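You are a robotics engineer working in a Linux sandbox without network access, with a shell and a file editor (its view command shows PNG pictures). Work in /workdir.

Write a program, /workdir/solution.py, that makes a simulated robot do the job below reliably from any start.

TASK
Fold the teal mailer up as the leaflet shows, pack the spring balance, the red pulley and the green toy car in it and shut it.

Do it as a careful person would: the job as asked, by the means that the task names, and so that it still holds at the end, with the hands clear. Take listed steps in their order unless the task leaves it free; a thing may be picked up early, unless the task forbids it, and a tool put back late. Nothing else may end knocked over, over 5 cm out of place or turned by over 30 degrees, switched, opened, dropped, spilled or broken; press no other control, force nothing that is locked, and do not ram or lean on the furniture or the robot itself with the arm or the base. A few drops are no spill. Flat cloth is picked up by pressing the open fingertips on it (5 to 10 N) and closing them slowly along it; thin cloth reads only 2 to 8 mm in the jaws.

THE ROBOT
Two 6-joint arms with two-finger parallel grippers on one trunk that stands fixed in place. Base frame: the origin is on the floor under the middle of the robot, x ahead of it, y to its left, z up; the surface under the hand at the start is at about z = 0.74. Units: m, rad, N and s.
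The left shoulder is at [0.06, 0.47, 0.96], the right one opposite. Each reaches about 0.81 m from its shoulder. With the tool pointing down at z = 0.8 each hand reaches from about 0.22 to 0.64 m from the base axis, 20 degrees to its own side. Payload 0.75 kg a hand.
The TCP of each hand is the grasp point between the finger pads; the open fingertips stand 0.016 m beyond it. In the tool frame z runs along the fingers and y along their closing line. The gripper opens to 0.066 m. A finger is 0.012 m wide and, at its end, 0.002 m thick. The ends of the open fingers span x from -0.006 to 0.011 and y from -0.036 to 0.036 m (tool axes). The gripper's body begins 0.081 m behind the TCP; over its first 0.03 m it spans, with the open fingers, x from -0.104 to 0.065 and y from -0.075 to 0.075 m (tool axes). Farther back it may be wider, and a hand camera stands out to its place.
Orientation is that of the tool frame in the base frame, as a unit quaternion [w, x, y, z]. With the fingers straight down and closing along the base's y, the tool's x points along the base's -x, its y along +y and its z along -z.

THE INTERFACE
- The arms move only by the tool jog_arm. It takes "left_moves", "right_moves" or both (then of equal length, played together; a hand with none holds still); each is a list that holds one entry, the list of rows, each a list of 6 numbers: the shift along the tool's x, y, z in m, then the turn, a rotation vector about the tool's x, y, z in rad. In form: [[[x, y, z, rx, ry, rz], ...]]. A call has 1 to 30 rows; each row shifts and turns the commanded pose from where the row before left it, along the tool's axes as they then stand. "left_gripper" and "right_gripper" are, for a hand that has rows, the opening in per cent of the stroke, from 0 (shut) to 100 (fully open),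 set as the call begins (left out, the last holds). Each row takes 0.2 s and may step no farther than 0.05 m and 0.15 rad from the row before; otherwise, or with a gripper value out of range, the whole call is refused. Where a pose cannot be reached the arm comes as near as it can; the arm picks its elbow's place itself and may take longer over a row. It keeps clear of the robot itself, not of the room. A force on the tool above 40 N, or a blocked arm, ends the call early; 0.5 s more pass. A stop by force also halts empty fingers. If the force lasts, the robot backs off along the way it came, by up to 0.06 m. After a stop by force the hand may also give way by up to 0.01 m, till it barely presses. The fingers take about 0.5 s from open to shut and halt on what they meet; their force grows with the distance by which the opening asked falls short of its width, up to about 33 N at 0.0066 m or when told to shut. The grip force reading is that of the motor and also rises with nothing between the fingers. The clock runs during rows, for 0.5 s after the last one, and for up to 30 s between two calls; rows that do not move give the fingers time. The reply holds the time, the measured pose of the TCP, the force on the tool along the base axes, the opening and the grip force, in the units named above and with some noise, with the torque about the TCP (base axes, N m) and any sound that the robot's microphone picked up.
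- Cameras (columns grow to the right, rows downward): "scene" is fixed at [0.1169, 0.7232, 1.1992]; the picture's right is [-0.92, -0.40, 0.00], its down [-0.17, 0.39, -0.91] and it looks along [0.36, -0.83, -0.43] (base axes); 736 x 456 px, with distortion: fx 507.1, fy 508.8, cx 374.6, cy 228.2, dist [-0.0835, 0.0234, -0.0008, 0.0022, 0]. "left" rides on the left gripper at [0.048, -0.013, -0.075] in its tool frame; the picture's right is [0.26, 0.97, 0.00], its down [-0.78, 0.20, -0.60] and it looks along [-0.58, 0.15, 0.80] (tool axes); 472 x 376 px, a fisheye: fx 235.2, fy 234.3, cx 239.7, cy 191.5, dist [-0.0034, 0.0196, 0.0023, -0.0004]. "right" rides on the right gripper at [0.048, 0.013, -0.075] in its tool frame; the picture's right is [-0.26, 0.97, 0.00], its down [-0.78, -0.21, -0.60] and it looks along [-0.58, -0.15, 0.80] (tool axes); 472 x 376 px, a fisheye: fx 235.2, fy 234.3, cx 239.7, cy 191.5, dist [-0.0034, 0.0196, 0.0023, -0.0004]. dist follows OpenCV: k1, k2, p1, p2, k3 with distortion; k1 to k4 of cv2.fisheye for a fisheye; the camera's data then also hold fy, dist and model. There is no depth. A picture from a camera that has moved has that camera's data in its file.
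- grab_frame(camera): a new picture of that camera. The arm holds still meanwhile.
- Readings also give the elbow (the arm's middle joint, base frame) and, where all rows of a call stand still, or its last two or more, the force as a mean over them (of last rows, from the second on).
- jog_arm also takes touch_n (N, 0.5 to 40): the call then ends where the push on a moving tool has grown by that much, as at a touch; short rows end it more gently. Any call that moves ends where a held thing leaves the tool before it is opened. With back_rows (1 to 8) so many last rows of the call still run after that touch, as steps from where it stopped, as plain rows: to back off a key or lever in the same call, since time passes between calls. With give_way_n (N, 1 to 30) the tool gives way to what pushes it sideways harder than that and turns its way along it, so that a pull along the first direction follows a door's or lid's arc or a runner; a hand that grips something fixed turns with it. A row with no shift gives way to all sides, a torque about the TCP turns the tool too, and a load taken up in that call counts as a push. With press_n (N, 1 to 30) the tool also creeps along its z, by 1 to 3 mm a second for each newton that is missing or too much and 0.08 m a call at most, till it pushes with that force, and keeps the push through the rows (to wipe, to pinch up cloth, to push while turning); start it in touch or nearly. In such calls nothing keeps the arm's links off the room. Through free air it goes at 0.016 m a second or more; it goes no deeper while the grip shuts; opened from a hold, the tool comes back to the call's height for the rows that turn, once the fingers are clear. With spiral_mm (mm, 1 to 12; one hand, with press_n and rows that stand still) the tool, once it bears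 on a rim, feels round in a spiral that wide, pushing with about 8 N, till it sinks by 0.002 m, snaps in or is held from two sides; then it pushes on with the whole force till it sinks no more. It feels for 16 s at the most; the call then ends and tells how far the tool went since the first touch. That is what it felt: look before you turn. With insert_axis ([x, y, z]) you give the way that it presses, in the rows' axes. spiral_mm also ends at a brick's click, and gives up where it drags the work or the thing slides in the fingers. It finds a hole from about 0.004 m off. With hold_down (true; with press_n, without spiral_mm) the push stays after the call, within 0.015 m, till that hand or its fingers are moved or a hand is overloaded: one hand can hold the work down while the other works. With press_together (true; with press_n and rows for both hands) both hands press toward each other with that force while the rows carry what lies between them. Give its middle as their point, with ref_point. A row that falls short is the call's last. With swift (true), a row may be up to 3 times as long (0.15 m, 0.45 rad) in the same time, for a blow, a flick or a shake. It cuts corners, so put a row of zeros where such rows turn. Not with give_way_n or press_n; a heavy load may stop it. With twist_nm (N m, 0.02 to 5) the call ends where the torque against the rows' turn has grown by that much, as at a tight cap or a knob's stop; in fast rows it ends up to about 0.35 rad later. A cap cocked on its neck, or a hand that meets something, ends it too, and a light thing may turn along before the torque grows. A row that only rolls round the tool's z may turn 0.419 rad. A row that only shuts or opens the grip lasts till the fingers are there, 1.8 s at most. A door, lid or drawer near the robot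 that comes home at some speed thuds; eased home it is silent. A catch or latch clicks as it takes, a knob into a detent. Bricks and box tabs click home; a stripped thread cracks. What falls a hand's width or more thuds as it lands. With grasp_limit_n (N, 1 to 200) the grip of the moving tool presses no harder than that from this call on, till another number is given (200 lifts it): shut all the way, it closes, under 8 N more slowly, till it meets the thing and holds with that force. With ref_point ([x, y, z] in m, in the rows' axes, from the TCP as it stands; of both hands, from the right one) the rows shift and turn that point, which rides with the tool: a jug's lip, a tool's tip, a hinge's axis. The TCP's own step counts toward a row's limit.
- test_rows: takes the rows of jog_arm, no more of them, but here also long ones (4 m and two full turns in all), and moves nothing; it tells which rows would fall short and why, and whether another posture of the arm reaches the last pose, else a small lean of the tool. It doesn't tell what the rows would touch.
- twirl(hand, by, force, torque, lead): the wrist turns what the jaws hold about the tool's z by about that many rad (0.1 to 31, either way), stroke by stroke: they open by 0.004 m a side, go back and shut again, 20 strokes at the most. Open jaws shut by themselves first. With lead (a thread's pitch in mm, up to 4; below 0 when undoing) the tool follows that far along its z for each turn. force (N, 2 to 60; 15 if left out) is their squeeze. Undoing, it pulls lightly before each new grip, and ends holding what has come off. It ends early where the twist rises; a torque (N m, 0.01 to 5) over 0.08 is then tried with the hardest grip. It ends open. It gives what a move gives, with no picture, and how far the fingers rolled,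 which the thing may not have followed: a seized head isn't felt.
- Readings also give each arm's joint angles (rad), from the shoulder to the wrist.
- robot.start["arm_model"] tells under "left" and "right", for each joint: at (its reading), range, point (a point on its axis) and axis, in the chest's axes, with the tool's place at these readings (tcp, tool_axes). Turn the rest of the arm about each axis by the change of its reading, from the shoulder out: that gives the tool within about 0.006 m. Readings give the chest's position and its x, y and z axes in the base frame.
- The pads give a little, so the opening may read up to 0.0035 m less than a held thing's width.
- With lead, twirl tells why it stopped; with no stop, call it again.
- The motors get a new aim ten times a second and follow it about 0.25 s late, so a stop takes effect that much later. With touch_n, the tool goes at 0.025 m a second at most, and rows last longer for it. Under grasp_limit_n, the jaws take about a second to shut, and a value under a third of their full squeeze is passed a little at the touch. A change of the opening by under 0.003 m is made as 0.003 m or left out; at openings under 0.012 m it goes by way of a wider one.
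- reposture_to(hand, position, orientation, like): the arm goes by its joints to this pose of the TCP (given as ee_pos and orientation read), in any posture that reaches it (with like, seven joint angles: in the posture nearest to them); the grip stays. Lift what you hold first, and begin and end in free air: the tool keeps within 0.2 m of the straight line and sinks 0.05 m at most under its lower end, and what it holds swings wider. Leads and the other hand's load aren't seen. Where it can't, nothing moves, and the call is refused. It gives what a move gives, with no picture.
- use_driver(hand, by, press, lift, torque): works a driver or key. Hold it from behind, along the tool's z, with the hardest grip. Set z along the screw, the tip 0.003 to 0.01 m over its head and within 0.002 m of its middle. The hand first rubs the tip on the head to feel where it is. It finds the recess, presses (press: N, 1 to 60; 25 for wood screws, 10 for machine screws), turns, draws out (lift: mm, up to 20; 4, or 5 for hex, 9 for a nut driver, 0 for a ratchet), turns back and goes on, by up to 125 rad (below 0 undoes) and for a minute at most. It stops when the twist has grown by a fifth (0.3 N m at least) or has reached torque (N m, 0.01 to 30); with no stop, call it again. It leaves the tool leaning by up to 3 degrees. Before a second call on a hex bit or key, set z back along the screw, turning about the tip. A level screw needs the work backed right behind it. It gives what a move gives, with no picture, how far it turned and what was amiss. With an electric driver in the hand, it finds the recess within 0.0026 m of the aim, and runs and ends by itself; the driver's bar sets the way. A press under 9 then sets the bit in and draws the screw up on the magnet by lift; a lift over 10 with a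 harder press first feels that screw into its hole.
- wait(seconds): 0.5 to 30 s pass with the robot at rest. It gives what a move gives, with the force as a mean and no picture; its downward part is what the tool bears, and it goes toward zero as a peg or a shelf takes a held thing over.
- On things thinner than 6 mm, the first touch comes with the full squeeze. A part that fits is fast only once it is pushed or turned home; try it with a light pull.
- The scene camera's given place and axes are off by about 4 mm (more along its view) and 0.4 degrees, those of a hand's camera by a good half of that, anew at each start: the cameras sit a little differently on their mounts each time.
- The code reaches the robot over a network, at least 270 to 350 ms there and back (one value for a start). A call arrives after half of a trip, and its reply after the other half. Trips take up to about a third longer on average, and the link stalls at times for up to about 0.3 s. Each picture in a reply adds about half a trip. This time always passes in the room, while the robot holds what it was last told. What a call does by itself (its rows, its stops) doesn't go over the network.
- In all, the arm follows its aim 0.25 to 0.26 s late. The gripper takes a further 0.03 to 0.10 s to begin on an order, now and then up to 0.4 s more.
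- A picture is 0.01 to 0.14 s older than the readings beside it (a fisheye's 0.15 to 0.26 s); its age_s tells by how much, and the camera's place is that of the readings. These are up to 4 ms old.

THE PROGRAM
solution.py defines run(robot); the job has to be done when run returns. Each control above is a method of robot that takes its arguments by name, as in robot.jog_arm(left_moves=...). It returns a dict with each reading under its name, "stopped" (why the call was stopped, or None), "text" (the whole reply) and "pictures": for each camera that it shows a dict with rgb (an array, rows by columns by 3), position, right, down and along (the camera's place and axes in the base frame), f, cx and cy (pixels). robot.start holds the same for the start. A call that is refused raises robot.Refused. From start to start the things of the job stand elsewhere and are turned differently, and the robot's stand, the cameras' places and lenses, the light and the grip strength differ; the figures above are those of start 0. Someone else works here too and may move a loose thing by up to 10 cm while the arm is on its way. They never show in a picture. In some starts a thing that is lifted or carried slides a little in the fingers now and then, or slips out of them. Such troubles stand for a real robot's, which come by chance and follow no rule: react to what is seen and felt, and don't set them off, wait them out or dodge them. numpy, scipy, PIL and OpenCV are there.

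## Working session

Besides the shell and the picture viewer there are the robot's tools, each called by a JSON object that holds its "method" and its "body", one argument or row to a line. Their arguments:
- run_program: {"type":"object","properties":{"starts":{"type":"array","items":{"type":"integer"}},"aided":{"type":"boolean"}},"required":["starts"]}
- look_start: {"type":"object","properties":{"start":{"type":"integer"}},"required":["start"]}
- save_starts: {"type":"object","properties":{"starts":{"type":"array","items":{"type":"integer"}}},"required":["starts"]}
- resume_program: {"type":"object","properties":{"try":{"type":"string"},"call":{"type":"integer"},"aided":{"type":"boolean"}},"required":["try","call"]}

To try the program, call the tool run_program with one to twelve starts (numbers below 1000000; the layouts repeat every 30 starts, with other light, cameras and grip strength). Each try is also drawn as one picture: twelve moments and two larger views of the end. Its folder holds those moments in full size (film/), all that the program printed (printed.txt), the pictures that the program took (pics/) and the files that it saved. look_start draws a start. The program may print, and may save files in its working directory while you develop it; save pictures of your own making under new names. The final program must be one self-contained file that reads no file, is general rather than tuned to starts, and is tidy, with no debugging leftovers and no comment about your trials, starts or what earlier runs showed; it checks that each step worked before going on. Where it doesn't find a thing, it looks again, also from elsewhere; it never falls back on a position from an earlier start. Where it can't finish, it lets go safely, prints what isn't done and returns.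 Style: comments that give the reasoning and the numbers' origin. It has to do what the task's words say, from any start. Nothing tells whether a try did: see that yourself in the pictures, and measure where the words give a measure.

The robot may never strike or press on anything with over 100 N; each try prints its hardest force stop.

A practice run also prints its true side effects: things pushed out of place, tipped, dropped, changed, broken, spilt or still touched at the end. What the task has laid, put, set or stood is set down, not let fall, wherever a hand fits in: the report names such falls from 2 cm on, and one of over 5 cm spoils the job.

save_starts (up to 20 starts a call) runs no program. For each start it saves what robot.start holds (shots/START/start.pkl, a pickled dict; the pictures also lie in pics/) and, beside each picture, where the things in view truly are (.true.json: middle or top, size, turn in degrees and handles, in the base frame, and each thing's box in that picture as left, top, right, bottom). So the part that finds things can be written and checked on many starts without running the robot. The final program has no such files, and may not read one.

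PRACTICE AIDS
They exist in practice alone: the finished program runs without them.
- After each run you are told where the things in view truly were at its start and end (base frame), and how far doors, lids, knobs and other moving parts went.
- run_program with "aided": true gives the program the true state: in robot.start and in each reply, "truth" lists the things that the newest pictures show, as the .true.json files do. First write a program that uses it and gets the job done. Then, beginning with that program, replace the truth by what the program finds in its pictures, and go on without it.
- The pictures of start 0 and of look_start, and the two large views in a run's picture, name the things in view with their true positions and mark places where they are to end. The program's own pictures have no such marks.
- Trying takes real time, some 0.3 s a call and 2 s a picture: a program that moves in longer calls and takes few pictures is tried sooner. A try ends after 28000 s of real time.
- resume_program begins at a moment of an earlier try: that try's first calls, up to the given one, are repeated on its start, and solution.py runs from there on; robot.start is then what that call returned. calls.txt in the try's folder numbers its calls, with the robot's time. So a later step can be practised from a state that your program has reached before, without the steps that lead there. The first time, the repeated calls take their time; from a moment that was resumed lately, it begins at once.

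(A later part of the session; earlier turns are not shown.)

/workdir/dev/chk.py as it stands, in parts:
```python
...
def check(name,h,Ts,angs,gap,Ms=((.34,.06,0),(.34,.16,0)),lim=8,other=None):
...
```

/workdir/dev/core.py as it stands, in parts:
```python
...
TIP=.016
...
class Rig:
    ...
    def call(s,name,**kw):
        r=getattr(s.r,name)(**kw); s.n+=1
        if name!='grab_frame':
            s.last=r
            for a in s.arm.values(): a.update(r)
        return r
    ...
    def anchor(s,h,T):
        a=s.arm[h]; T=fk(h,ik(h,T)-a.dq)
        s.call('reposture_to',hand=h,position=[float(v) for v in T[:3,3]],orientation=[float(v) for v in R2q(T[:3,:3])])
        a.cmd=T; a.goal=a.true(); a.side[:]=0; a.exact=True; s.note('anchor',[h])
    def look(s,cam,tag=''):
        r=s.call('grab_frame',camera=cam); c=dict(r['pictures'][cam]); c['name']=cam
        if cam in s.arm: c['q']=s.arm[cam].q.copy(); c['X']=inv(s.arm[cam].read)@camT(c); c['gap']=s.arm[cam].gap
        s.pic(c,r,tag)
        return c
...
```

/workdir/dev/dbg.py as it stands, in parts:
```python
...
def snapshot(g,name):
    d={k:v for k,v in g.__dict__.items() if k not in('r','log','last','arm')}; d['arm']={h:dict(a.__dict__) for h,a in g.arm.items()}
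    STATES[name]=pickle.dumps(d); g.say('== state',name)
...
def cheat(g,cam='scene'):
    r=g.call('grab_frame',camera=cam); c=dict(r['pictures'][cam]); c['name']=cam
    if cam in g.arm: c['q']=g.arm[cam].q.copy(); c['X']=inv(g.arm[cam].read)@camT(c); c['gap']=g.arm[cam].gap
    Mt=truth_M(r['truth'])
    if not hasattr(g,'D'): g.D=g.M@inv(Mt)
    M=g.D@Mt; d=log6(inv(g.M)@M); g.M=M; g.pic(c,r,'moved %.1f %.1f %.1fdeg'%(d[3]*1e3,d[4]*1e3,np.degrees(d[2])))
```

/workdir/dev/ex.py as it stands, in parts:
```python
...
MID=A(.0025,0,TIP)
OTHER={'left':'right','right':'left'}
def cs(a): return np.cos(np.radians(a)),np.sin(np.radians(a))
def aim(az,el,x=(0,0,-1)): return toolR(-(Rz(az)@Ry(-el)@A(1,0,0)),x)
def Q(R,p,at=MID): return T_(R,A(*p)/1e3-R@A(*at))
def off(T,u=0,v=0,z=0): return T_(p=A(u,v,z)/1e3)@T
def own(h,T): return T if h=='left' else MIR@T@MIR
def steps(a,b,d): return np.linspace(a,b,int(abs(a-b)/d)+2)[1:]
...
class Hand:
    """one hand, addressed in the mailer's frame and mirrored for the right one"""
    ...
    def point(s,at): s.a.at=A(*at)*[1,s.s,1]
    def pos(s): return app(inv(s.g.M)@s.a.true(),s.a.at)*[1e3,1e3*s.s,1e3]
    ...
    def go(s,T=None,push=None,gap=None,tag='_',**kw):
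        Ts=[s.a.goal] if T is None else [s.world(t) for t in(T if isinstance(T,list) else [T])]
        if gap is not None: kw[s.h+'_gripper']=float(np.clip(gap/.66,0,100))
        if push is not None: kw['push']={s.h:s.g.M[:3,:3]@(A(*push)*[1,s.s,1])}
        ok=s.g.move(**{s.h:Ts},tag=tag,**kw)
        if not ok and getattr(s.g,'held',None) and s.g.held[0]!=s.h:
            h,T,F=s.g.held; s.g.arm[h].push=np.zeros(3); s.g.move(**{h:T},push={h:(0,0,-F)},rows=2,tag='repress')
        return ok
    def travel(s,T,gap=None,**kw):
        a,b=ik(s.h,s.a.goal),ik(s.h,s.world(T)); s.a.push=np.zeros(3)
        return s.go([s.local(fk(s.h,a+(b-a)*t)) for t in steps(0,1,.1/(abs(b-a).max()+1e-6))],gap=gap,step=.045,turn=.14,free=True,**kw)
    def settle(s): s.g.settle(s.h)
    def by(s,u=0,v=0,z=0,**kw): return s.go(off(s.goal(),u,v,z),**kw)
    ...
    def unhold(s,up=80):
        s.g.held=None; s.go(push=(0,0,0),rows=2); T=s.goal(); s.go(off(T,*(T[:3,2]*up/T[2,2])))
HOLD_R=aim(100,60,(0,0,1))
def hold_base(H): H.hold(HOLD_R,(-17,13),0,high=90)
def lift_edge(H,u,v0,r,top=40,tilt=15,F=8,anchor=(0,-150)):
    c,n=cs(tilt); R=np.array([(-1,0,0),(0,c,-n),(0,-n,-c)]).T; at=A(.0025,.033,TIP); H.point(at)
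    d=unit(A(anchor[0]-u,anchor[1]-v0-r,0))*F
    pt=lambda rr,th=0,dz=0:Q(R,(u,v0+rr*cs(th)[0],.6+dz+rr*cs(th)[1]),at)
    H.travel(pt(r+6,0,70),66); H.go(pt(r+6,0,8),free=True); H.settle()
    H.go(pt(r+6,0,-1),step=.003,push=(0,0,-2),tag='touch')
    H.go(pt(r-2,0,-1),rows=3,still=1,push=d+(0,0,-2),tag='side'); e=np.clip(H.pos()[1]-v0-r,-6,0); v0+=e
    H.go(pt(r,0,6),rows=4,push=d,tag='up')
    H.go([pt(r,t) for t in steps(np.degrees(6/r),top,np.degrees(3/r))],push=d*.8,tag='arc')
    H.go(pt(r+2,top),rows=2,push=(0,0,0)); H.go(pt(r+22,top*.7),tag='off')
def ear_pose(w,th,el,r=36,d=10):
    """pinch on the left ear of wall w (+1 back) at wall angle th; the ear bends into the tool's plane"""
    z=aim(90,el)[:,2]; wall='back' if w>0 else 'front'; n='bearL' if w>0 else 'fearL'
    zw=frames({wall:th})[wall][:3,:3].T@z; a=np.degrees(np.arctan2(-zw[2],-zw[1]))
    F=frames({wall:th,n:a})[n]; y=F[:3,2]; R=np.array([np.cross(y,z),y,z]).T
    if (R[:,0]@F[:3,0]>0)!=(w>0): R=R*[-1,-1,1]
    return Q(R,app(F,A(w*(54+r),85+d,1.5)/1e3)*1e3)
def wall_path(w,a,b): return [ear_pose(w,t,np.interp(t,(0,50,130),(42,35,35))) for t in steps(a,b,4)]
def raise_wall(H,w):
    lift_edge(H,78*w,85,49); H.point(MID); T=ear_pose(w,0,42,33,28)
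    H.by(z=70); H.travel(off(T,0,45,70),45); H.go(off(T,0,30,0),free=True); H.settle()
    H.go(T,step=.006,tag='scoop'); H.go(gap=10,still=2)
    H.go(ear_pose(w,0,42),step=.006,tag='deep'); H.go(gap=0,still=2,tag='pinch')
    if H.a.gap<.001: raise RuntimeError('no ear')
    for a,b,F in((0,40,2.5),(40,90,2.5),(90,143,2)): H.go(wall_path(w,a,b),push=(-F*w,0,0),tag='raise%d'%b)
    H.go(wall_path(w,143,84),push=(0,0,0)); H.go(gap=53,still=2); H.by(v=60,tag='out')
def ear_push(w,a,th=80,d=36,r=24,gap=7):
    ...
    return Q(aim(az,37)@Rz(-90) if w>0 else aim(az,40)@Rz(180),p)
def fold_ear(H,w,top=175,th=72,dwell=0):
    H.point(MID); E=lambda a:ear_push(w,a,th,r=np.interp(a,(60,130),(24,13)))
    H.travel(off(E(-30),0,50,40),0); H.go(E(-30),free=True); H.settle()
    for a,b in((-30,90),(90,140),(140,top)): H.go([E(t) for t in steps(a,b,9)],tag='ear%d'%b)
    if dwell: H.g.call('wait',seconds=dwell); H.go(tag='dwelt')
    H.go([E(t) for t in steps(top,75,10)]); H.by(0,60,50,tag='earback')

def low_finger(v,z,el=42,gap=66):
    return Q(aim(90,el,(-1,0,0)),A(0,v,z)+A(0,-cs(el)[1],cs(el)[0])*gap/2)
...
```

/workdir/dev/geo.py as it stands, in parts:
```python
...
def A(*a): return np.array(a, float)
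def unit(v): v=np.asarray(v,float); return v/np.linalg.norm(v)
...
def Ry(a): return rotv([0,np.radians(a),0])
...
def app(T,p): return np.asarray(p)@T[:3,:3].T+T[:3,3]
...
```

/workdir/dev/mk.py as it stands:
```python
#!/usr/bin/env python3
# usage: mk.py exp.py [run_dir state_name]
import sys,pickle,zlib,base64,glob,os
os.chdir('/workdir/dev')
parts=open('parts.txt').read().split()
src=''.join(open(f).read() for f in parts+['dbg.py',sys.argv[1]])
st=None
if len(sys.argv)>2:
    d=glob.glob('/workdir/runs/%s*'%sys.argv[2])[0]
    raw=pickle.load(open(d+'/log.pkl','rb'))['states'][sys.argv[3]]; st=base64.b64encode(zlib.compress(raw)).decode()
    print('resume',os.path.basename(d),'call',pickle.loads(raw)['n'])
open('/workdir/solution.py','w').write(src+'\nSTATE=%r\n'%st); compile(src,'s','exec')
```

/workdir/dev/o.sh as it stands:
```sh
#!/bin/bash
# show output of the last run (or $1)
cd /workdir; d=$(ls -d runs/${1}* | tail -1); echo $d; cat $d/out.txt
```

```bash
cd /workdir; dev/o.sh
```

```text
runs/024_start23
93 pic scene moved 0.0 0.0 0.0deg M[.342, .071, .741] y-5.0 t0 back:66 front:73
98 ear90 l at[-22.6  93.   29.4] e[ 3.1  1.  -1.5] F[-3  1  2] g0.0 M[.342, .071, .741] y-5.0 t0 back:66 bearL:2 fearL:84 front:75
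99 ear140 l at[-27.3  62.3  21.3] e[ 3.7  0.4 -1.4] F[-2  2  2] g0.0 M[.342, .071, .741] y-5.0 t0 back:66 bearL:2 fearL:129 front:68
100 ear175 l at[-46.2  51.5  16.5] e[ 2.2  1.8 -0.5] F[1 1 2] g0.0 M[.342, .071, .741] y-5.0 t0 back:66 bearL:2 fearL:161 front:65
102 dwelt l at[-44.6  50.7  17. ] e[3.8 1.  0. ] F[ 0  0 -2] g0.0 M[.341, .07, .741] y-5.0 t0 back:66 bearL:2 fearL:159 front:64
104 earback l at[-29.9 162.   79.5] e[-0.6  0.9 -2.8] F[ 3 -2 -3] g0.0 M[.341, .07, .741] y-5.0 t0 back:66 bearL:2 fearL:99 front:64
105 pic scene moved -0.5 -1.0 0.0deg M[.341, .07, .741] y-5.0 t0 back:66 bearL:2 fearL:99 front:64
110 ear90 l at[29.6 94.  32. ] e[ 0.6  2.  -1.8] F[ 4  0 -4] g0.0 M[.341, .07, .741] y-5.0 t0 back:68 bearL:79 fearL:99 front:64
111 ear140 l at[34.5 64.5 26.8] e[1.2 2.5 1.9] F[-3  2  2] g0.0 M[.341, .07, .741] y-5.0 t0 back:60 bearL:129 fearL:99 front:64
112 ear175 l at[51.2 50.3 19.1] e[1.2 0.5 1.6] F[-4  2  3] g0.0 M[.341, .07, .741] y-5.0 t0 back:55 bearL:168 fearL:99 front:64
114 earback l at[ 30.6 161.1  82.7] e[-2.1  0.  -1.9] F[ 3  0 -3] g0.0 M[.341, .07, .741] y-5.0 t0 back:55 bearL:86 fearL:99 front:64
115 pic scene moved -0.4 -0.2 0.0deg M[.341, .07, .741] y-5.0 t0 back:55 bearL:86 fearL:99 front:64
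115 == state earsL
120 touch l at[ -2.4 218.4  -0.2] e[-2.4  0.4  0.2] F[1 0 6] g65.9 M[.341, .07, .741] y-5.0 t0 back:55 bearL:86 fearL:99 front:64
121 side l at[ -2.3 208.4   0. ] e[-2.3 -1.6  0.4] F[-3 11  4] g65.9 M[.341, .069, .741] y-5.0 t0 back:55 bearL:86 fearL:99 front:64
122 up l at[ -2.  208.3   5.9] e[-2.  -0.1 -0.7] F[-2 10 -4] g65.9 M[.341, .069, .741] y-5.0 t0 back:55 bearL:86 fearL:99 front:64 outerL:2
123 arc l at[ -1.1 191.4  43.2] e[-1.1 -2.7  3.3] F[-2  7  2] g65.9 M[.341, .069, .741] y-5.0 t0 back:55 bearL:86 fearL:99 front:64 innerL:30 topL:14
125 off l at[  0.2 221.2  39.5] e[ 0.2  0.5 -0.1] F[ 4 -2 -3] g65.9 M[.341, .069, .741] y-5.0 t0 back:55 bearL:86 fearL:99 front:64 innerL:10
130 scoop l at[  0.4 174.8  25.6] e[ 0.4  1.9 -1.5] F[-2  1  2] g65.9 M[.341, .069, .741] y-5.0 t0 back:55 bearL:86 fearL:99 front:64 innerL:11
131 under l at[  1.9 130.5  36.8] e[1.9 2.6 0.2] F[ 0  2 -4] g65.9 M[.341, .069, .741] y-5.0 t0 back:55 bearL:86 fearL:99 front:64 innerL:18 outerL:10 topL:6
132 outer60 l at[ 2.1 97.8 67.5] e[ 2.1  5.4 -1. ] F[ 0  3 -4] g65.9 M[.341, .069, .741] y-5.0 t0 back:55 bearL:86 fearL:99 front:64 innerL:12 outerL:52
133 outer94 l at[ 2.5 63.8 76.1] e[ 2.5 -0.3  0.1] F[-3  3  1] g65.9 M[.341, .069, .741] y-5.0 t0 back:55 bearL:91 fearL:99 front:64 innerL:12 outerL:91
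135 left it l at[ -0.1 172.5 117.3] e[-0.1  0.   1.9] F[ 4  0 -2] g65.9 M[.341, .069, .741] y-5.0 t0 back:55 bearL:86 fearL:99 front:64 innerL:12 outerL:42
137 curl l at[ 4.  68.  61.9] e[4.  2.  3.9] F[-2  3  2] g0.0 M[.341, .069, .741] y-5.0 t0 back:55 bearL:131 fearL:147 front:63 innerL:12 outerL:108 topL:2
138 uncurl l at[  2.7 203.  110. ] e[ 2.7  3.  -0. ] F[ 0  0 -3] g0.0 M[.341, .069, .741] y-5.0 t0 back:54 bearL:86 fearL:99 front:62 innerL:12 outerL:52
139 pic scene moved 0.3 -1.2 0.0deg M[.341, .069, .741] y-5.0 t0 back:54 bearL:86 fearL:99 front:62 innerL:12 outerL:52
139 == state raised
145 curl l at[ 2.  99.1 62.2] e[2.  0.1 4.2] F[-4  5  8] g65.8 M[.341, .069, .741] y-5.0 t0 back:54 bearL:135 fearL:149 front:62 innerL:17 outerL:110 topL:4
146 roll l at[ 2.  85.6 59.7] e[ 2.  -2.4  7.7] F[-3  4 12] g51.4 M[.341, .069, .741] y-5.0 t0 back:53 bearL:152 fearL:158 front:56 innerL:16 outerL:115 topL:6
147 roll l at[ 2.4 68.8 50.1] e[2.4 0.3 6.1] F[-2  4 10] g42.4 M[.341, .069, .741] y-5.0 t0 back:47 bearL:156 fearL:157 front:48 innerL:16 outerL:121 topL:72
148 roll l at[ 3.5 62.2 41. ] e[ 3.5 -8.8  9. ] F[ 0 -5 14] g38.6 M[.341, .069, .741] y-5.0 t0 back:43 bearL:148 fearL:151 front:44 innerL:13 outerL:121 topL:92
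149 roll l at[ 3.7 56.3 40.4] e[  3.7 -21.7  18.4] F[ 2 -9 21] g25.4 M[.341, .069, .741] y-5.0 t0 back:42 bearL:147 fearL:150 front:44 innerL:13 outerL:120 topL:94
150 roll l at[ 3.7 55.1 40.6] e[  3.7 -28.4  21.6] F[  1 -10  27] g21.4 M[.341, .069, .741] y-5.0 t0 back:41 bearL:147 fearL:151 front:44 innerL:11 outerL:120 topL:96
151 home l at[ 3.7 57.  43.1] e[  3.7 -28.   24.1] F[  3 -13  13] g20.0 M[.341, .069, .741] y-5.0 t0 back:38 bearL:144 fearL:148 front:42 innerL:10 outerL:117 topL:98
152 pic scene moved -0.2 0.2 0.0deg M[.341, .069, .741] y-5.0 t0 back:38 bearL:144 fearL:148 front:42 innerL:10 outerL:117 topL:98
153 pic left home M[.341, .069, .741] y-5.0 t0 back:38 bearL:144 fearL:148 front:42 innerL:10 outerL:117 topL:98
153 == state home
155 away l at[-0.2 86.3 87.7] e[-0.5  1.4 -1.3] F[ 0  0 -3] g39.8 M[.341, .069, .741] y-5.0 t0 back:47 bearL:89 fearL:100 front:56 innerL:16 outerL:73 topL:57
156 pic scene moved -0.0 0.2 0.0deg M[.341, .069, .741] y-5.0 t0 back:48 bearL:88 fearL:99 front:56 innerL:16 outerL:73 topL:57
157 pic left away M[.341, .069, .741] y-5.0 t0 back:48 bearL:88 fearL:99 front:56 innerL:16 outerL:73 topL:57
```

```bash
cd /workdir
python3 - <<'E'
s=open('dev/ex.py').read()
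s=s[:s.index('def low_finger')]
s=s.replace("    H.go(wall_path(w,143,84),push=(0,0,0))","    H.g.call('wait',seconds=30); H.go(tag='dwelt')\n    H.go(wall_path(w,143,90),push=(0,0,0))")
s=s.replace("th=72,dwell=0","th=82,dwell=3")
a=s.index('def lift_edge'); b=s.index('def ear_pose')
s=s[:a]+'''def pad(v,z,u=0,tilt=15,x=-1,finger=1,gap=66):
    """the tip of the outer (1) or inner (-1) finger at (u,v,z), the jaws closing along v"""
    return Q(aim(90,90-tilt,(x,0,0)),A(u,v,z)-finger*gap/2*A(0,cs(tilt)[0],-cs(tilt)[1]))
def lift_edge(H,u,v0,r,top=40,tilt=15,F=8,anchor=(0,-150),x=-1):
    H.point(A(.0025,-.033*x,TIP)); d=unit(A(anchor[0]-u,anchor[1]-v0-r,0))*F
    pt=lambda rr,th=0,dz=0:pad(v0+rr*cs(th)[0],.6+dz+rr*cs(th)[1],u,tilt,x)
    H.travel(pt(r+6,0,70),66); H.go(pt(r+6,0,8),free=True); H.settle()
    H.go(pt(r+6,0,-1),step=.003,push=(0,0,-2),tag='touch')
    H.go(pt(r-2,0,-1),rows=3,still=1,push=d+(0,0,-2),tag='side'); e=np.clip(H.pos()[1]-v0-r,-6,0); v0+=e
    H.go(pt(r,0,6),rows=4,push=d,tag='up')
    H.go([pt(r,t) for t in steps(np.degrees(6/r),top,np.degrees(3/r))],push=d*.8,tag='arc')
    return pt
'''+s[b:]
s=s.replace("lift_edge(H,78*w,85,49); H.point(MID);","pt=lift_edge(H,78*w,85,49); H.go(pt(51,40),rows=2,push=(0,0,0)); H.go(pt(71,28),tag='off'); H.point(MID);")
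s+='''
def top_arc(t,r=42): c,n=cs(t); return pad(151+r*c+3*n,4+r*n-3*c,tilt=10,x=1)
def crease_top(H):
    pt=lift_edge(H,0,151,61,top=62,tilt=10,anchor=(0,0),x=1)
    H.go([pt(58,72),top_arc(80,50),top_arc(88,42)],push=(0,-2,0),step=.005,tag='down')
    H.go([top_arc(t) for t in steps(88,130,8)],tag='c130'); H.go([top_arc(t) for t in steps(130,172,8)],push=(0,0,-2),tag='c172')
    H.g.call('wait',seconds=20); H.go(tag='dwelt')
    H.go([top_arc(t) for t in steps(172,85,12)],push=(0,0,0)); H.by(z=40,tag='sprung')
def ell(t1,phi,s=38,gap=66,tilt=5):
    """inner fingertip on the inner wall s from its hinge; outer wall at t1, top creases phi in all"""
    e=lambda a:A(*cs(a)); p=A(88.2,1.5)+59.1*e(t1)+6.8*e(t1+phi/2)+s*e(t1+phi)+2*e(t1+phi-90)
    return pad(*p,tilt=tilt,x=1,finger=-1,gap=gap)
def roll_side(H):
    H.point(A(.0025,.033,TIP)); H.go(off(ell(0,85),0,8,40)); H.go(off(ell(0,85),0,8,0),free=True); H.settle()
    for a,b in(((0,85),(25,105)),((25,105),(50,112)),((50,112),(75,115))):
        H.go([ell(*(A(*a)*(1-t)+A(*b)*t)) for t in steps(0,1,.2)],tag='ell')
    H.point(MID)
    for t1,phi,gap in((88,118,46),(90,135,37),(90,160,23),(90,175,14)): H.go(ell(t1,phi,gap=gap,tilt=0),gap=gap,rows=3,tag='roll')
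    H.go(ell(90,180,gap=10,tilt=0),gap=4,rows=3,still=2,tag='home')
'''
open('dev/ex.py','w').write(s)
E
cat > dev/c.py <<'E'
exec(open('/workdir/dev/chk.py').read())
ang=dict(back=86,front=86,bearL=90,bearR=90,fearL=90,fearR=90); O=(own('right',Q(HOLD_R,(-17,13,3))),0)
print(app(pad(218,0,0,10,1),A(.0025,-.033,TIP)),app(pad(218,0,0,10,-1),A(.0025,.033,TIP)))
check('lift','left',[pad(218,70,0,10,1),pad(218,0,0,10,1)],ang,66)
L=(88,130,172); check('arc','left',[top_arc(t) for t in L],[dict(ang,topL=t/2,innerL=t/2) for t in L],66,other=O)
L=((0,85),(25,105),(50,112),(75,115)); check('ell','left',[ell(*t) for t in L],[dict(ang,outerL=t[0],topL=t[1]/2,innerL=t[1]/2) for t in L],66,other=O)
for t1,phi,gap in((88,118,46),(90,135,37),(90,160,23),(90,175,14)): check('roll','left',[ell(t1,phi,gap=gap,tilt=0)],dict(ang,outerL=t1,topL=phi/2,innerL=phi/2),gap,other=O,Ms=((.34,.06,0),))
E
python3 dev/c.py
```

```text
[ 0.    0.22 -0.  ] [-0.    0.22 -0.  ]
lift: tip-/table -0@1 tip-/innerL 6@1
   y0.06 elbow 2.13..2.16 q3 0.2..0.3 q4 0.49..0.70 roll -2.8..-2.7
   y0.16 elbow 2.30..2.33 q3 0.3..0.4 q4 0.46..0.70 roll -3.0..3.1 LIMIT
arc: tip-/innerL 0@1 fing-/innerL 3@0 fish/wingL 0@1 fish/lid 0@2
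   y0.06 elbow 1.87..1.99 q3 0.2..0.2 q4 0.64..0.68 roll -2.6..-2.5
   y0.16 elbow 2.14..2.22 q3 0.3..0.3 q4 0.53..0.61 roll -2.9..-2.8
ell: tip+/innerL 0@0 fing+/innerL 0@0 fish/wingL 0@3 fish/lid 0@3 fish/tuck 6@3
   y0.06 elbow 1.85..2.12 q3 0.1..0.1 q4 0.65..0.80 roll -2.6..-2.4
   y0.16 elbow 2.12..2.30 q3 0.1..0.1 q4 0.60..0.70 roll -2.9..-2.6
roll: tip+/innerL 1@0 tip-/outerL 4@0 tip-/topL 5@0 fing-/outerL 5@0 fing-/topL 5@0 rail/other 2@0 fish/lid 0@0 fish/tuck 4@0 fish/wingL 0@0
   y0.06 elbow 1.71..1.71 q3 0.0..0.0 q4 0.91..0.91 roll -2.3..-2.3
roll: tip+/innerL 1@0 tip-/fearL 5@0 tip-/bearL 4@0 tip-/outerL 1@0 fing-/fearL 7@0 fing-/bearL 6@0 fing-/outerL 2@0 fing-/topL 4@0 rail/other -4@0 fish/lid 0@0 fish/wingL 0@0
   y0.06 elbow 1.71..1.71 q3 0.0..0.0 q4 0.88..0.88 roll -2.3..-2.3
roll: tip+/innerL 1@0 fing+/innerL 6@0 tip-/fearL 4@0 tip-/bearL 3@0 tip-/outerL 0@0 fing-/fearL 4@0 fing-/bearL 4@0 fing-/outerL 1@0 fing-/topL 4@0 rail/other -5@0 fish/lid 0@0 fish/wingL 0@0
   y0.06 elbow 1.74..1.74 q3 0.0..0.0 q4 0.84..0.84 roll -2.3..-2.3
roll: tip+/bearL 7@0 tip+/innerL 1@0 fing+/innerL 3@0 tip-/fearL 4@0 tip-/bearL 4@0 tip-/outerL 0@0 fing-/fearL 5@0 fing-/bearL 5@0 fing-/outerL 1@0 fing-/topL 5@0 rail/other -2@0 fish/lid 0@0 fish/wingL 0@0
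   y0.06 elbow 1.76..1.76 q3 0.0..0.0 q4 0.83..0.83 roll -2.3..-2.3
```

```bash
cd /workdir; python3 - <<'E'
s=open('dev/ex.py').read()
s=s.replace("def pad(v,z,u=0,tilt=15,x=-1,finger=1,gap=66):","def pad(v,z,u=0,tilt=15,x=-1,finger=1,gap=66,lean=0):")
s=s.replace("return Q(aim(90,90-tilt,(x,0,0)),","return Q(aim(90,90-tilt,(x,0,0))@Ry(lean*x),")
s=s.replace("4+r*n-3*c,tilt=10,x=1)","4+r*n-3*c,-4,tilt=10,x=1,lean=7)").replace("return pad(*p,tilt=tilt,x=1,finger=-1,gap=gap)","return pad(*p,-4,tilt=tilt,x=1,finger=-1,gap=gap,lean=7)")
s=s.replace("    H.point(MID)\n    for t1","    H.point(MID); O=Hand(H.g,OTHER[H.h]); O.unhold()\n    for t1")
open('dev/ex.py','w').write(s)
E
python3 dev/c.py | grep -A1 -E '^(arc|ell)'
cat > dev/e2.py <<'E'
VERB=True
def main(g):
    L,R=Hand(g,'left'),Hand(g,'right'); g.held=('right',g.arm['right'].goal,15); cheat(g)
    raise_wall(L,1); L.by(z=90); cheat(g)
    raise_wall(L,-1); L.by(z=60); cheat(g)
    R.unhold(); hold_base(R); cheat(g); snapshot(g,'wallsheld')
    fold_ear(L,-1); fold_ear(L,1); cheat(g); g.look('left','e'); snapshot(g,'earsL')
    L.by(0,40,30); crease_top(L); cheat(g); snapshot(g,'creased')
    roll_side(L); cheat(g); g.look('left','home'); snapshot(g,'home')
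    L.go(gap=40,still=2); L.by(z=70,tag='away'); cheat(g); g.look('left','away')
E
dev/mk.py e2.py 018 held
```

```text
arc: tip-/innerL 0@1 fing-/innerL 3@0 rail/other 7@2
   y0.06 elbow 1.95..2.08 q3 0.0..0.1 q4 0.49..0.54 roll -2.4..-2.3
--
ell: tip+/innerL 0@0 fing+/innerL 0@0
   y0.06 elbow 1.93..2.22 q3 -0.1..-0.0 q4 0.50..0.67 roll -2.4..-2.2
resume 018_start23 call 28
```

{"method": "resume_program", "body": {
  "try": "runs/018_start23",
  "call": 28,
  "aided": true
}}

```text
start 23: the program ran to its end; ended at 369 s after 127 calls; force stops 0; side effects: none; picture: runs/025_start23/film.png
truly, at the start (base frame, m): teal mailer middle [0.343, 0.072, 0.741], turned -95.0 degrees; spring balance middle [0.44, -0.339, 0.77], turned 4.0 degrees; teal mailer inside top [0.347, 0.071, 0.743], turned -95.0 degrees; red pulley middle [0.433, -0.269, 0.77], turned 4.0 degrees; green toy car middle [0.442, -0.409, 0.774], turned 4.0 degrees; green car rear left wheel middle [0.419, -0.4, 0.768], turned to 0.0 degrees (shut 0.0, open 360.0); goods board middle [0.437, -0.339, 0.754], turned 4.0 degrees; green car front left wheel middle [0.465, -0.397, 0.768], turned to 0.0 degrees (shut 0.0, open 360.0); teal mailer back wall middle [0.426, 0.064, 0.741], turned to -0.0 degrees (shut 90.0, open 0.0); teal mailer right outer wall middle [0.332, -0.046, 0.741], turned to -0.0 degrees (shut 90.0, open 0.0); teal mailer right back ear middle [0.415, -0.044, 0.741], turned to 0.0 degrees (shut 90.0, open 0.0); teal mailer front wall middle [0.26, 0.079, 0.741], turned to 0.0 degrees (shut 90.0, open 0.0); teal mailer right wall top middle [0.329, -0.079, 0.741], turned to 0.0 degrees (shut 90.0, open 0.0); teal mailer right front ear middle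 [0.251, -0.029, 0.741], turned to -0.0 degrees (shut 90.0, open 0.0); teal mailer right inner wall middle [0.326, -0.111, 0.741], turned to 0.0 degrees (shut 90.0, open 0.0); teal mailer lid middle [0.508, 0.056, 0.741], turned to -0.0 degrees (shut 90.0, open 0.0)
truly, at the end (base frame, m): teal mailer middle [0.344, 0.07, 0.741], turned -95.0 degrees; spring balance middle [0.44, -0.339, 0.77], turned 4.0 degrees; teal mailer inside top [0.348, 0.07, 0.743], turned -95.0 degrees; red pulley middle [0.433, -0.269, 0.77], turned 4.0 degrees; green toy car middle [0.442, -0.409, 0.774], turned 4.0 degrees; teal mailer left front ear middle [0.314, 0.159, 0.775], turned to 89.6 degrees (shut 90.0, open 0.0); teal mailer left back ear middle [0.39, 0.148, 0.775], turned to 98.6 degrees (shut 90.0, open 0.0); teal mailer right front ear middle [0.272, -0.032, 0.768], turned to -1.4 degrees (shut 90.0, open 0.0); teal mailer left lid wing middle [0.437, 0.161, 0.849], turned to 0.1 degrees (shut 90.0, open 0.0); teal mailer front wall middle [0.283, 0.076, 0.77], turned to 74.8 degrees (shut 90.0, open 0.0); teal mailer left outer wall middle [0.355, 0.188, 0.742], turned to 0.1 degrees (shut 90.0, open 0.0); teal mailer right outer wall middle [0.333, -0.047, 0.742], turned to 0.1 degrees (shut 90.0, open 0.0); teal mailer right lid wing middle [0.419, -0.036, 0.849], turned to 0.1 degrees (shut 90.0, open 0.0); teal mailer right back ear middle [0.396, -0.043, 0.768], turned to -1.2 degrees (shut 90.0, open 0.0); teal mailer lid middle [0.428, 0.063, 0.849], turned to 0.0 degrees (shut 90.0, open 0.0); teal mailer back wall middle [0.406, 0.065, 0.77], turned to 74.3 degrees (shut 90.0, open 0.0)
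truly, parts that move: green car rear left wheel turns from 0 (shut) to 360 (open) degrees: 0 at the start, 0 to 0 on the way, 0 at the end; green car front left wheel turns from 0 (shut) to 360 (open) degrees: 0 at the start, 0 to 0 on the way, 0 at the end; teal mailer back wall turns from 90 (shut) to 0 (open) degrees: -0 at the start, -0 to 88.3 on the way, 74.3 at the end; teal mailer right outer wall turns from 90 (shut) to 0 (open) degrees: -0 at the start, -3.7 to 2.5 on the way, 0.1 at the end; teal mailer right back ear turns from 90 (shut) to 0 (open) degrees: 0 at the start, -8.6 to 0.2 on the way, -1.2 at the end; teal mailer front wall turns from 90 (shut) to 0 (open) degrees: 0 at the start, -0.1 to 141 on the way, 74.8 at the end; teal mailer right wall top turns from 90 (shut) to 0 (open) degrees: 0 at the start, 0 to 2.7 on the way, 0.2 at the end; teal mailer right front ear turns from 90 (shut) to 0 (open) degrees: -0 at the start, -9.7 to 1.9 on the way, -1.4 at the end
```

```bash
cd /workdir; dev/o.sh | grep -vE ' (touch|side|up|off|scoop|deep|raise40|raise90|ear90|ear140) ' | sed 's/M\[.*t[0-9]* / /'
```

```text
runs/025_start23
29 pic scene moved 0.0 0.0 -0.0deg  
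37 arc l at[ 78.3 110.8  43. ] e[  0.3 -10.9  10.9] F[1 4 3] g65.9  bearL:57
47 pinch l at[90.1 91.9  8.9] e[ 0.1 -0.6  0.7] F[-1  1 -4] g1.9  bearL:41
50 raise143 l at[29.3 94.7 26.8] e[ 1.1  1.  -0.3] F[1 1 7] g2.2  bearL:-29 outerR:-3 topR:2
52 dwelt l at[27.8 94.  26.1] e[-0.4  0.3 -1. ] F[ 4  0 -4] g1.9  bearL:-30 bearR:-8
55 out l at[ 55.1 155.7  38. ] e[1.1 0.7 0.5] F[ 3  0 -4] g53.4  
57 pic scene moved -2.0 -0.1 0.7deg  
65 arc l at[-78.4 115.5  36.7] e[-0.4 -2.7  4.6] F[-5  8  3] g65.9  fearL:45
76 pinch l at[-89.5  90.2   8.9] e[ 0.5 -2.2  0.7] F[ 1 -2  4] g1.9  fearL:41
79 raise143 l at[-29.6  94.2  27.5] e[-1.4  0.5  0.5] F[-9  5  7] g2.2  fearL:-27 fearR:-2 front:138
81 dwelt l at[-27.1  93.7  27. ] e[ 1. -0. -0.] F[ 0  1 -4] g1.9  fearL:-29 fearR:-9 front:141
84 out l at[-49.8 151.5  37. ] e[ 4.2 -3.5 -0.5] F[ 3  0 -5] g53.1  
86 pic scene moved 2.1 -0.8 -0.7deg  
95 hold r at[-18.5 -12.1   3.8] e[-1.5  0.9  0.8] F[ 2  7 17] g0.0  back:81 front:84
96 pic scene moved -0.5 -1.0 -0.0deg  back:81 front:84
96 == state wallsheld
102 ear175 l at[-43.9  50.   14.5] e[ 1.9  0.2 -1.3] F[ 1 -1  1] g0.0  back:81 fearL:163 front:75
104 dwelt l at[-44.1  49.9  16.4] e[1.6 0.1 0.6] F[ 4 -1 -3] g0.0  back:81 fearL:163 front:74
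106 earback l at[-21.8 159.   77.7] e[ 2.6 -2.1  0.2] F[ 3  0 -3] g0.0  back:81 fearL:95 front:74
113 ear175 l at[44.  48.4 14.8] e[-1.8 -1.3 -0.9] F[-4  2  2] g0.0  back:74 bearL:167 fearL:95 front:74
115 dwelt l at[45.1 46.9 17.3] e[-0.7 -2.9  1.5] F[ 0 -1 -4] g0.0  back:74 bearL:169 fearL:95 front:74
117 earback l at[ 23.3 160.6  74.3] e[-1.1 -0.5 -3.2] F[ 3  0 -4] g0.0  back:74 bearL:98 fearL:95 front:74
118 pic scene moved -0.3 -1.0 0.0deg  back:74 bearL:98 fearL:95 front:74
119 pic left e  back:74 bearL:98 fearL:95 front:74
119 == state earsL
129 arc l at[ -3.2 158.6  60.3] e[ -3.2 -17.5   5.9] F[-2  0 -2] g65.9  back:74 bearL:98 fearL:95 front:74 innerL:27
130 down l at[ -3.8 149.   47.1] e[ 0.2 -6.4  1.2] F[-2  3  2] g65.9  back:74 bearL:98 fearL:95 front:74 innerL:27
131 c130 l at[ -5.2 118.9  40.4] e[-1.2 -7.4  2.3] F[-2  2  1] g65.9  back:74 bearL:98 fearL:95 front:74 innerL:27
132 c172 l at[ -4.9 108.3  12. ] e[-0.9 -1.5 -0.9] F[-3  2  2] g65.9  back:74 bearL:98 fearL:95 front:74 innerL:27
134 dwelt l at[ -7.6 110.4  10.4] e[-3.6  0.6 -2.4] F[ 2 -3 -3] g65.9  back:74 bearL:98 fearL:95 front:74 innerL:27
136 sprung l at[ -1.9 156.8  87.5] e[ 2.1 -0.8  1.9] F[ 0  0 -2] g65.9  back:74 bearL:98 fearL:95 front:74 innerL:27
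137 pic scene moved 0.1 -1.2 0.0deg  back:74 bearL:98 fearL:95 front:74 innerL:27
137 == state creased
140 ell l at[ -4.3 119.5  64.7] e[-0.3 -0.8  1.2] F[-3  2  0] g65.9  back:74 bearL:98 fearL:95 front:74 innerL:27
141 ell l at[-2.9 86.7 68.5] e[ 1.1 -2.   1.6] F[-4  3  1] g65.9  back:74 bearL:98 fearL:95 front:74 innerL:27
142 ell l at[-3.2 59.5 60.4] e[ 0.8 -1.7  1.5] F[-3  3  1] g65.9  back:74 bearL:98 fearL:95 front:74 innerL:27
145 roll l at[-2.1 71.8 49.6] e[ 1.9 -0.7  0.2] F[-2  2  1] g46.1  back:74 bearL:98 fearL:95 front:74 innerL:27
146 roll l at[-3.9 72.1 36.4] e[ 0.1 -0.  -1.4] F[1 0 2] g37.0  back:74 bearL:98 fearL:95 front:74 innerL:27
147 roll l at[-4.9 78.4 26. ] e[-0.9  0.3 -0.8] F[ 0 -1  2] g23.0  back:74 bearL:98 fearL:95 front:74 innerL:27
148 roll l at[-5.3 82.8 21.4] e[-1.3 -0.3 -1.8] F[ 2 -1  2] g14.1  back:74 bearL:98 fearL:95 front:74 innerL:27
149 home l at[-3.9 85.7 20.5] e[ 0.1  1.3 -2.1] F[ 3 -4 -3] g4.0  back:74 bearL:98 fearL:89 front:74 innerL:27
150 pic scene moved 0.9 1.7 0.0deg  back:74 bearL:98 fearL:89 front:74 innerL:27
151 pic left home  back:74 bearL:98 fearL:89 front:74 innerL:27
151 == state home
153 away l at[-2.3 80.3 93.7] e[ 2.5 -2.4  1.1] F[ 0 -1 -3] g40.0  back:74 bearL:98 fearL:89 front:74
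154 pic scene moved 0.0 0.0 0.0deg  back:74 bearL:98 fearL:89 front:74
155 pic left away  back:74 bearL:98 fearL:89 front:74
```

```bash
cd /workdir; python3 - <<'E'
s=open('dev/ex.py').read()
s=s.replace("def lift_edge(H,u,v0,r,top=40,","def lift_edge(H,u,v0,r,top=36,")
s=s.replace("push=d*.8,tag='arc')\n    return pt","push=d*.7+(0,0,-1.5),tag='arc')\n    H.go(pt(r+2,top),rows=2,push=(0,0,0)); H.go(pt(r+20,top*.6),tag='off')\n    return pt")
s=s.replace("pt=lift_edge(H,78*w,85,49); H.go(pt(51,40),rows=2,push=(0,0,0)); H.go(pt(71,28),tag='off'); H.point(MID);","lift_edge(H,78*w,85,49); H.point(MID);")
a=s.index("    pt=lift_edge(H,0,151"); b=s.index("    H.go([top_arc(t) for t in steps(88,130,8)]")
s=s[:a]+'''    lift_edge(H,0,151,61,tilt=10,anchor=(0,0),x=1)
    edge=lambda t,out=0:pad(151+60*cs(t)[0]+out,max(60*cs(t)[1]-12,3),-4,tilt=10,x=1,lean=7)
    H.go(edge(14,14)); H.go(edge(14,-2),step=.006,push=(0,-2,0),tag='again')
    H.go([edge(t,-2) for t in steps(14,50,5)],tag='c50'); H.go([edge(t,-1) for t in steps(50,80,6)]+[top_arc(88,46)],push=(0,-1,0),tag='c88')
'''+s[b:]
s=s.replace("def top_arc(t,r=42)","def top_arc(t,r=44)")
open('dev/ex.py','w').write(s)
E
cat > dev/e2.py <<'E'
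VERB=True
def main(g):
    L,R=Hand(g,'left'),Hand(g,'right'); cheat(g)
    L.by(0,40,30); crease_top(L); cheat(g); snapshot(g,'creased')
    roll_side(L); cheat(g); g.look('left','home'); snapshot(g,'home')
    L.go(gap=40,still=2); L.by(z=70,tag='away'); cheat(g); g.look('left','away')
E
dev/mk.py e2.py 025 earsL
cat > dev/o.sh <<'E'
#!/bin/bash
cd /workdir; d=$(ls -d runs/${1}* | tail -1); echo $d; sed 's/M\[[^]]*\] y[-0-9.]* t0//' $d/out.txt
E
```

```text
resume 025_start23 call 119
```

{"method": "resume_program", "body": {
  "try": "runs/025_start23",
  "call": 119,
  "aided": true
}}

```text
start 23: the program ran to its end; ended at 378 s after 44 calls; force stops 0; side effects: none; picture: runs/026_start23/film.png
truly, at the start (base frame, m): teal mailer middle [0.343, 0.072, 0.741], turned -95.0 degrees; spring balance middle [0.44, -0.339, 0.77], turned 4.0 degrees; teal mailer inside top [0.347, 0.071, 0.743], turned -95.0 degrees; red pulley middle [0.433, -0.269, 0.77], turned 4.0 degrees; green toy car middle [0.442, -0.409, 0.774], turned 4.0 degrees; green car rear left wheel middle [0.419, -0.4, 0.768], turned to 0.0 degrees (shut 0.0, open 360.0); goods board middle [0.437, -0.339, 0.754], turned 4.0 degrees; green car front left wheel middle [0.465, -0.397, 0.768], turned to 0.0 degrees (shut 0.0, open 360.0); teal mailer back wall middle [0.426, 0.064, 0.741], turned to -0.0 degrees (shut 90.0, open 0.0); teal mailer right outer wall middle [0.332, -0.046, 0.741], turned to -0.0 degrees (shut 90.0, open 0.0); teal mailer right back ear middle [0.415, -0.044, 0.741], turned to 0.0 degrees (shut 90.0, open 0.0); teal mailer front wall middle [0.26, 0.079, 0.741], turned to 0.0 degrees (shut 90.0, open 0.0); teal mailer right wall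 top middle [0.329, -0.079, 0.741], turned to 0.0 degrees (shut 90.0, open 0.0); teal mailer right front ear middle [0.251, -0.029, 0.741], turned to -0.0 degrees (shut 90.0, open 0.0); teal mailer right inner wall middle [0.326, -0.111, 0.741], turned to 0.0 degrees (shut 90.0, open 0.0); teal mailer lid middle [0.508, 0.056, 0.741], turned to -0.0 degrees (shut 90.0, open 0.0)
truly, at the end (base frame, m): teal mailer middle [0.344, 0.07, 0.741], turned -95.0 degrees; spring balance middle [0.44, -0.339, 0.77], turned 4.0 degrees; teal mailer inside top [0.347, 0.069, 0.743], turned -95.0 degrees; red pulley middle [0.433, -0.269, 0.77], turned 4.0 degrees; green toy car middle [0.442, -0.409, 0.774], turned 4.0 degrees; teal mailer left front ear middle [0.313, 0.158, 0.775], turned to 90.1 degrees (shut 90.0, open 0.0); teal mailer left back ear middle [0.39, 0.147, 0.775], turned to 98.6 degrees (shut 90.0, open 0.0); teal mailer right front ear middle [0.272, -0.033, 0.768], turned to -1.4 degrees (shut 90.0, open 0.0); teal mailer left lid wing middle [0.436, 0.16, 0.849], turned to 0.1 degrees (shut 90.0, open 0.0); teal mailer front wall middle [0.282, 0.075, 0.77], turned to 74.8 degrees (shut 90.0, open 0.0); teal mailer left inner wall middle [0.357, 0.219, 0.772], turned to 92.7 degrees (shut 90.0, open 0.0); teal mailer right outer wall middle [0.333, -0.048, 0.742], turned to 0.1 degrees (shut 90.0, open 0.0); teal mailer left outer wall middle [0.354, 0.187, 0.742], turned to 0.6 degrees (shut 90.0, open 0.0); teal mailer right lid wing middle [0.418, -0.036, 0.849], turned to 0.1 degrees (shut 90.0, open 0.0); teal mailer right back ear middle [0.395, -0.044, 0.768], turned to -1.2 degrees (shut 90.0, open 0.0); teal mailer lid middle [0.427, 0.062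, 0.849], turned to 0.0 degrees (shut 90.0, open 0.0)
truly, parts that move: green car rear left wheel turns from 0 (shut) to 360 (open) degrees: 0 at the start, 0 to 0 on the way, 0 at the end; green car front left wheel turns from 0 (shut) to 360 (open) degrees: 0 at the start, 0 to 0 on the way, 0 at the end; teal mailer back wall turns from 90 (shut) to 0 (open) degrees: -0 at the start, -0 to 88.3 on the way, 74.3 at the end; teal mailer right outer wall turns from 90 (shut) to 0 (open) degrees: -0 at the start, -3.7 to 2.5 on the way, 0.1 at the end; teal mailer right back ear turns from 90 (shut) to 0 (open) degrees: 0 at the start, -8.6 to 0.2 on the way, -1.2 at the end; teal mailer front wall turns from 90 (shut) to 0 (open) degrees: 0 at the start, -0.1 to 141 on the way, 74.8 at the end; teal mailer right wall top turns from 90 (shut) to 0 (open) degrees: 0 at the start, 0 to 2.7 on the way, 0.2 at the end; teal mailer right front ear turns from 90 (shut) to 0 (open) degrees: -0 at the start, -9.7 to 1.9 on the way, -1.4 at the end
```

```bash
cd /workdir; dev/o.sh
```

```text
runs/026_start23
120 pic scene moved 0.0 0.0 0.0deg  back:74 bearL:98 fearL:95 front:74
127 touch l at[  0.5 217.3  -0.5] e[ 0.5 -0.7 -0.1] F[-1  2  3] g65.9  back:74 bearL:98 fearL:95 front:74
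128 side l at[ -1.6 208.3  -0.5] e[-1.6 -1.7 -0.1] F[-5 14  8] g65.9  back:74 bearL:98 fearL:95 front:74
129 up l at[ -1.5 208.2   7.5] e[-1.5 -0.2  0.9] F[ 1 12 -3] g65.9  back:74 bearL:98 fearL:95 front:74 outerL:3
130 arc l at[ -1.  196.6  37.3] e[-1.  -0.1  0.8] F[-2  8  1] g65.9  back:74 bearL:98 fearL:95 front:74 innerL:23 topL:14
132 off l at[ -0.8 220.7  30.7] e[-0.8 -1.9  0.3] F[ 4 -2 -3] g65.9  back:74 bearL:98 fearL:95 front:74 innerL:6
134 again l at[ -3.6 207.7   1.6] e[ 0.4  0.5 -1.4] F[-4  5  1] g65.9  back:74 bearL:98 fearL:95 front:74 innerL:5
135 c50 l at[ -1.6 189.9  34.6] e[2.4 2.3 0.6] F[ 0  3 -2] g65.9  back:74 bearL:98 fearL:95 front:74 innerL:31 topL:14
136 c88 l at[ -3.3 156.7  49.3] e[ 0.7  1.1 -0.5] F[-2  4  1] g65.9  back:74 bearL:98 fearL:95 front:74 innerL:50 outerL:13 topL:14
137 c130 l at[ -2.4 125.2  41.6] e[1.6 0.2 2. ] F[-3  5  2] g65.9  back:74 bearL:98 fearL:95 front:74 innerL:112 outerL:10 topL:12
138 c172 l at[ -1.8 109.6  12.8] e[ 2.2  1.7 -0.2] F[-2  4  4] g65.9  back:74 bearL:98 fearL:95 front:74 innerL:154 topL:13
140 dwelt l at[ -2.7 108.5  13.1] e[1.3 0.7 0. ] F[ 5 -2 -2] g65.9  back:74 bearL:98 fearL:95 front:74 innerL:154 topL:14
142 sprung l at[ -2.3 157.1  88.6] e[ 1.7 -0.7  1. ] F[ 0  0 -3] g65.9  back:74 bearL:98 fearL:95 front:74 innerL:92 topL:5
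143 pic scene moved 0.1 -1.0 0.0deg  back:74 bearL:98 fearL:95 front:74 innerL:92 topL:5
143 == state creased
148 ell l at[ -4.4 118.7  64.6] e[-0.4 -1.7  1.1] F[-2  2  0] g65.9  back:74 bearL:98 fearL:95 front:74 innerL:92 topL:5
149 ell l at[-3.6 86.4 69.2] e[ 0.4 -2.4  2.3] F[-3  2  0] g65.9  back:74 bearL:98 fearL:95 front:74 innerL:92 topL:5
150 ell l at[-3.4 61.  59.8] e[ 0.6 -0.2  0.8] F[-1  3  1] g65.9  back:74 bearL:98 fearL:95 front:74 innerL:92 topL:5
153 roll l at[-3.6 69.8 50.6] e[ 0.4 -2.7  1.2] F[-3  2  0] g46.1  back:74 bearL:98 fearL:95 front:74 innerL:92 topL:5
154 roll l at[-4.7 72.8 37.9] e[-0.7  0.7  0.2] F[ 1 -1  3] g37.0  back:74 bearL:98 fearL:95 front:74 innerL:92 topL:5
155 roll l at[-4.2 78.6 26.7] e[-0.2  0.5 -0.1] F[1 0 2] g23.0  back:74 bearL:98 fearL:95 front:74 innerL:92 topL:5
156 roll l at[-5.3 82.5 22.8] e[-1.3 -0.6 -0.4] F[1 0 2] g14.1  back:74 bearL:98 fearL:95 front:74 innerL:92 topL:5
157 home l at[-4.5 84.2 24.3] e[-0.5 -0.2  1.7] F[ 4 -3 -2] g4.0  back:74 bearL:98 fearL:90 front:74 innerL:92 topL:5
158 pic scene moved 0.5 1.0 0.0deg  back:74 bearL:98 fearL:90 front:74 innerL:92 topL:5
159 pic left home  back:74 bearL:98 fearL:90 front:74 innerL:92 topL:5
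159 == state home
161 away l at[-2.3 81.2 95.2] e[ 2.2 -2.1  2.6] F[ 0  0 -3] g40.0  back:74 bearL:98 fearL:90 front:74 innerL:92 topL:5
162 pic scene moved 0.1 0.1 0.0deg  bearL:98 fearL:90 front:74 innerL:92 topL:5
163 pic left away  bearL:98 fearL:90 front:74 innerL:92 topL:5
```

```bash
cd /workdir
python3 - <<'E'
s=open('dev/ex.py').read()
s=s[:s.index('def ell(')]
s+='''def on_inner(t1,phi,s,out=0,top=10):
    """point s along the inner wall; outer wall at t1, top creases phi in all"""
    e=lambda a:A(*cs(a)); return A(88.2,1.5)+59.1*e(t1)+6.8*e(t1+top)+s*e(t1+phi)+out*e(t1+phi-90)
def carry(t1,lean,s=28): return pad(*on_inner(t1,90+lean-t1,s),-4,tilt=-lean,x=1,finger=0,lean=7)
def raise_outer(H):
    H.point(MID); H.go(off(carry(0,5),z=50),gap=45,still=1); H.go(carry(0,5),free=True); H.settle(); H.go(gap=0,still=2,tag='pinch')
    for a,b in((0,30),(30,76)): H.go([carry(t,5+t/15) for t in steps(a,b,6)],tag='carry%d'%b)
    H.g.call('wait',seconds=10); H.go(tag='dwelt')
    H.go([carry(t,10) for t in steps(76,45,8)]); H.go(gap=50,still=2,tag='open'); H.by(z=55,tag='off')
def inner(v,z,gap,tilt): return pad(v,z,-4,tilt=tilt,x=1,finger=-1,gap=gap,lean=7)
def roll_side(H):
    H.point(MID); H.go(inner(160,125,48,20),gap=48); H.go(inner(150,84,48,20),free=True); H.settle()
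    for ps in(((125,84),(105,80)),((85,73),(68,65)),((55,62),(45,60))): H.go([inner(*p,48,20) for p in ps],step=.008,tag='ell')
    H.g.look('scene','_'); snapshot(H.g,'level')
    H.go(inner(47,47,44,14),gap=44,rows=3,tag='roll'); Hand(H.g,OTHER[H.h]).unhold()
    for v,z,gap,tilt in((54,36,36,8),(66,27,24,3),(75,24,15,0)): H.go(inner(v,z,gap,tilt),gap=gap,rows=3,tag='roll')
    H.go(inner(80,22,10,0),gap=4,rows=3,still=2,tag='home')
'''
open('dev/ex.py','w').write(s)
E
cat > dev/e2.py <<'E'
VERB=True
def main(g):
    L,R=Hand(g,'left'),Hand(g,'right'); cheat(g)
    raise_outer(L); cheat(g); snapshot(g,'raised')
    roll_side(L); cheat(g); g.look('left','home'); snapshot(g,'home')
    L.go(gap=40,still=2); L.by(z=70,tag='away'); cheat(g); g.look('left','away')
E
dev/mk.py e2.py 026 creased
```

```text
resume 026_start23 call 143
```

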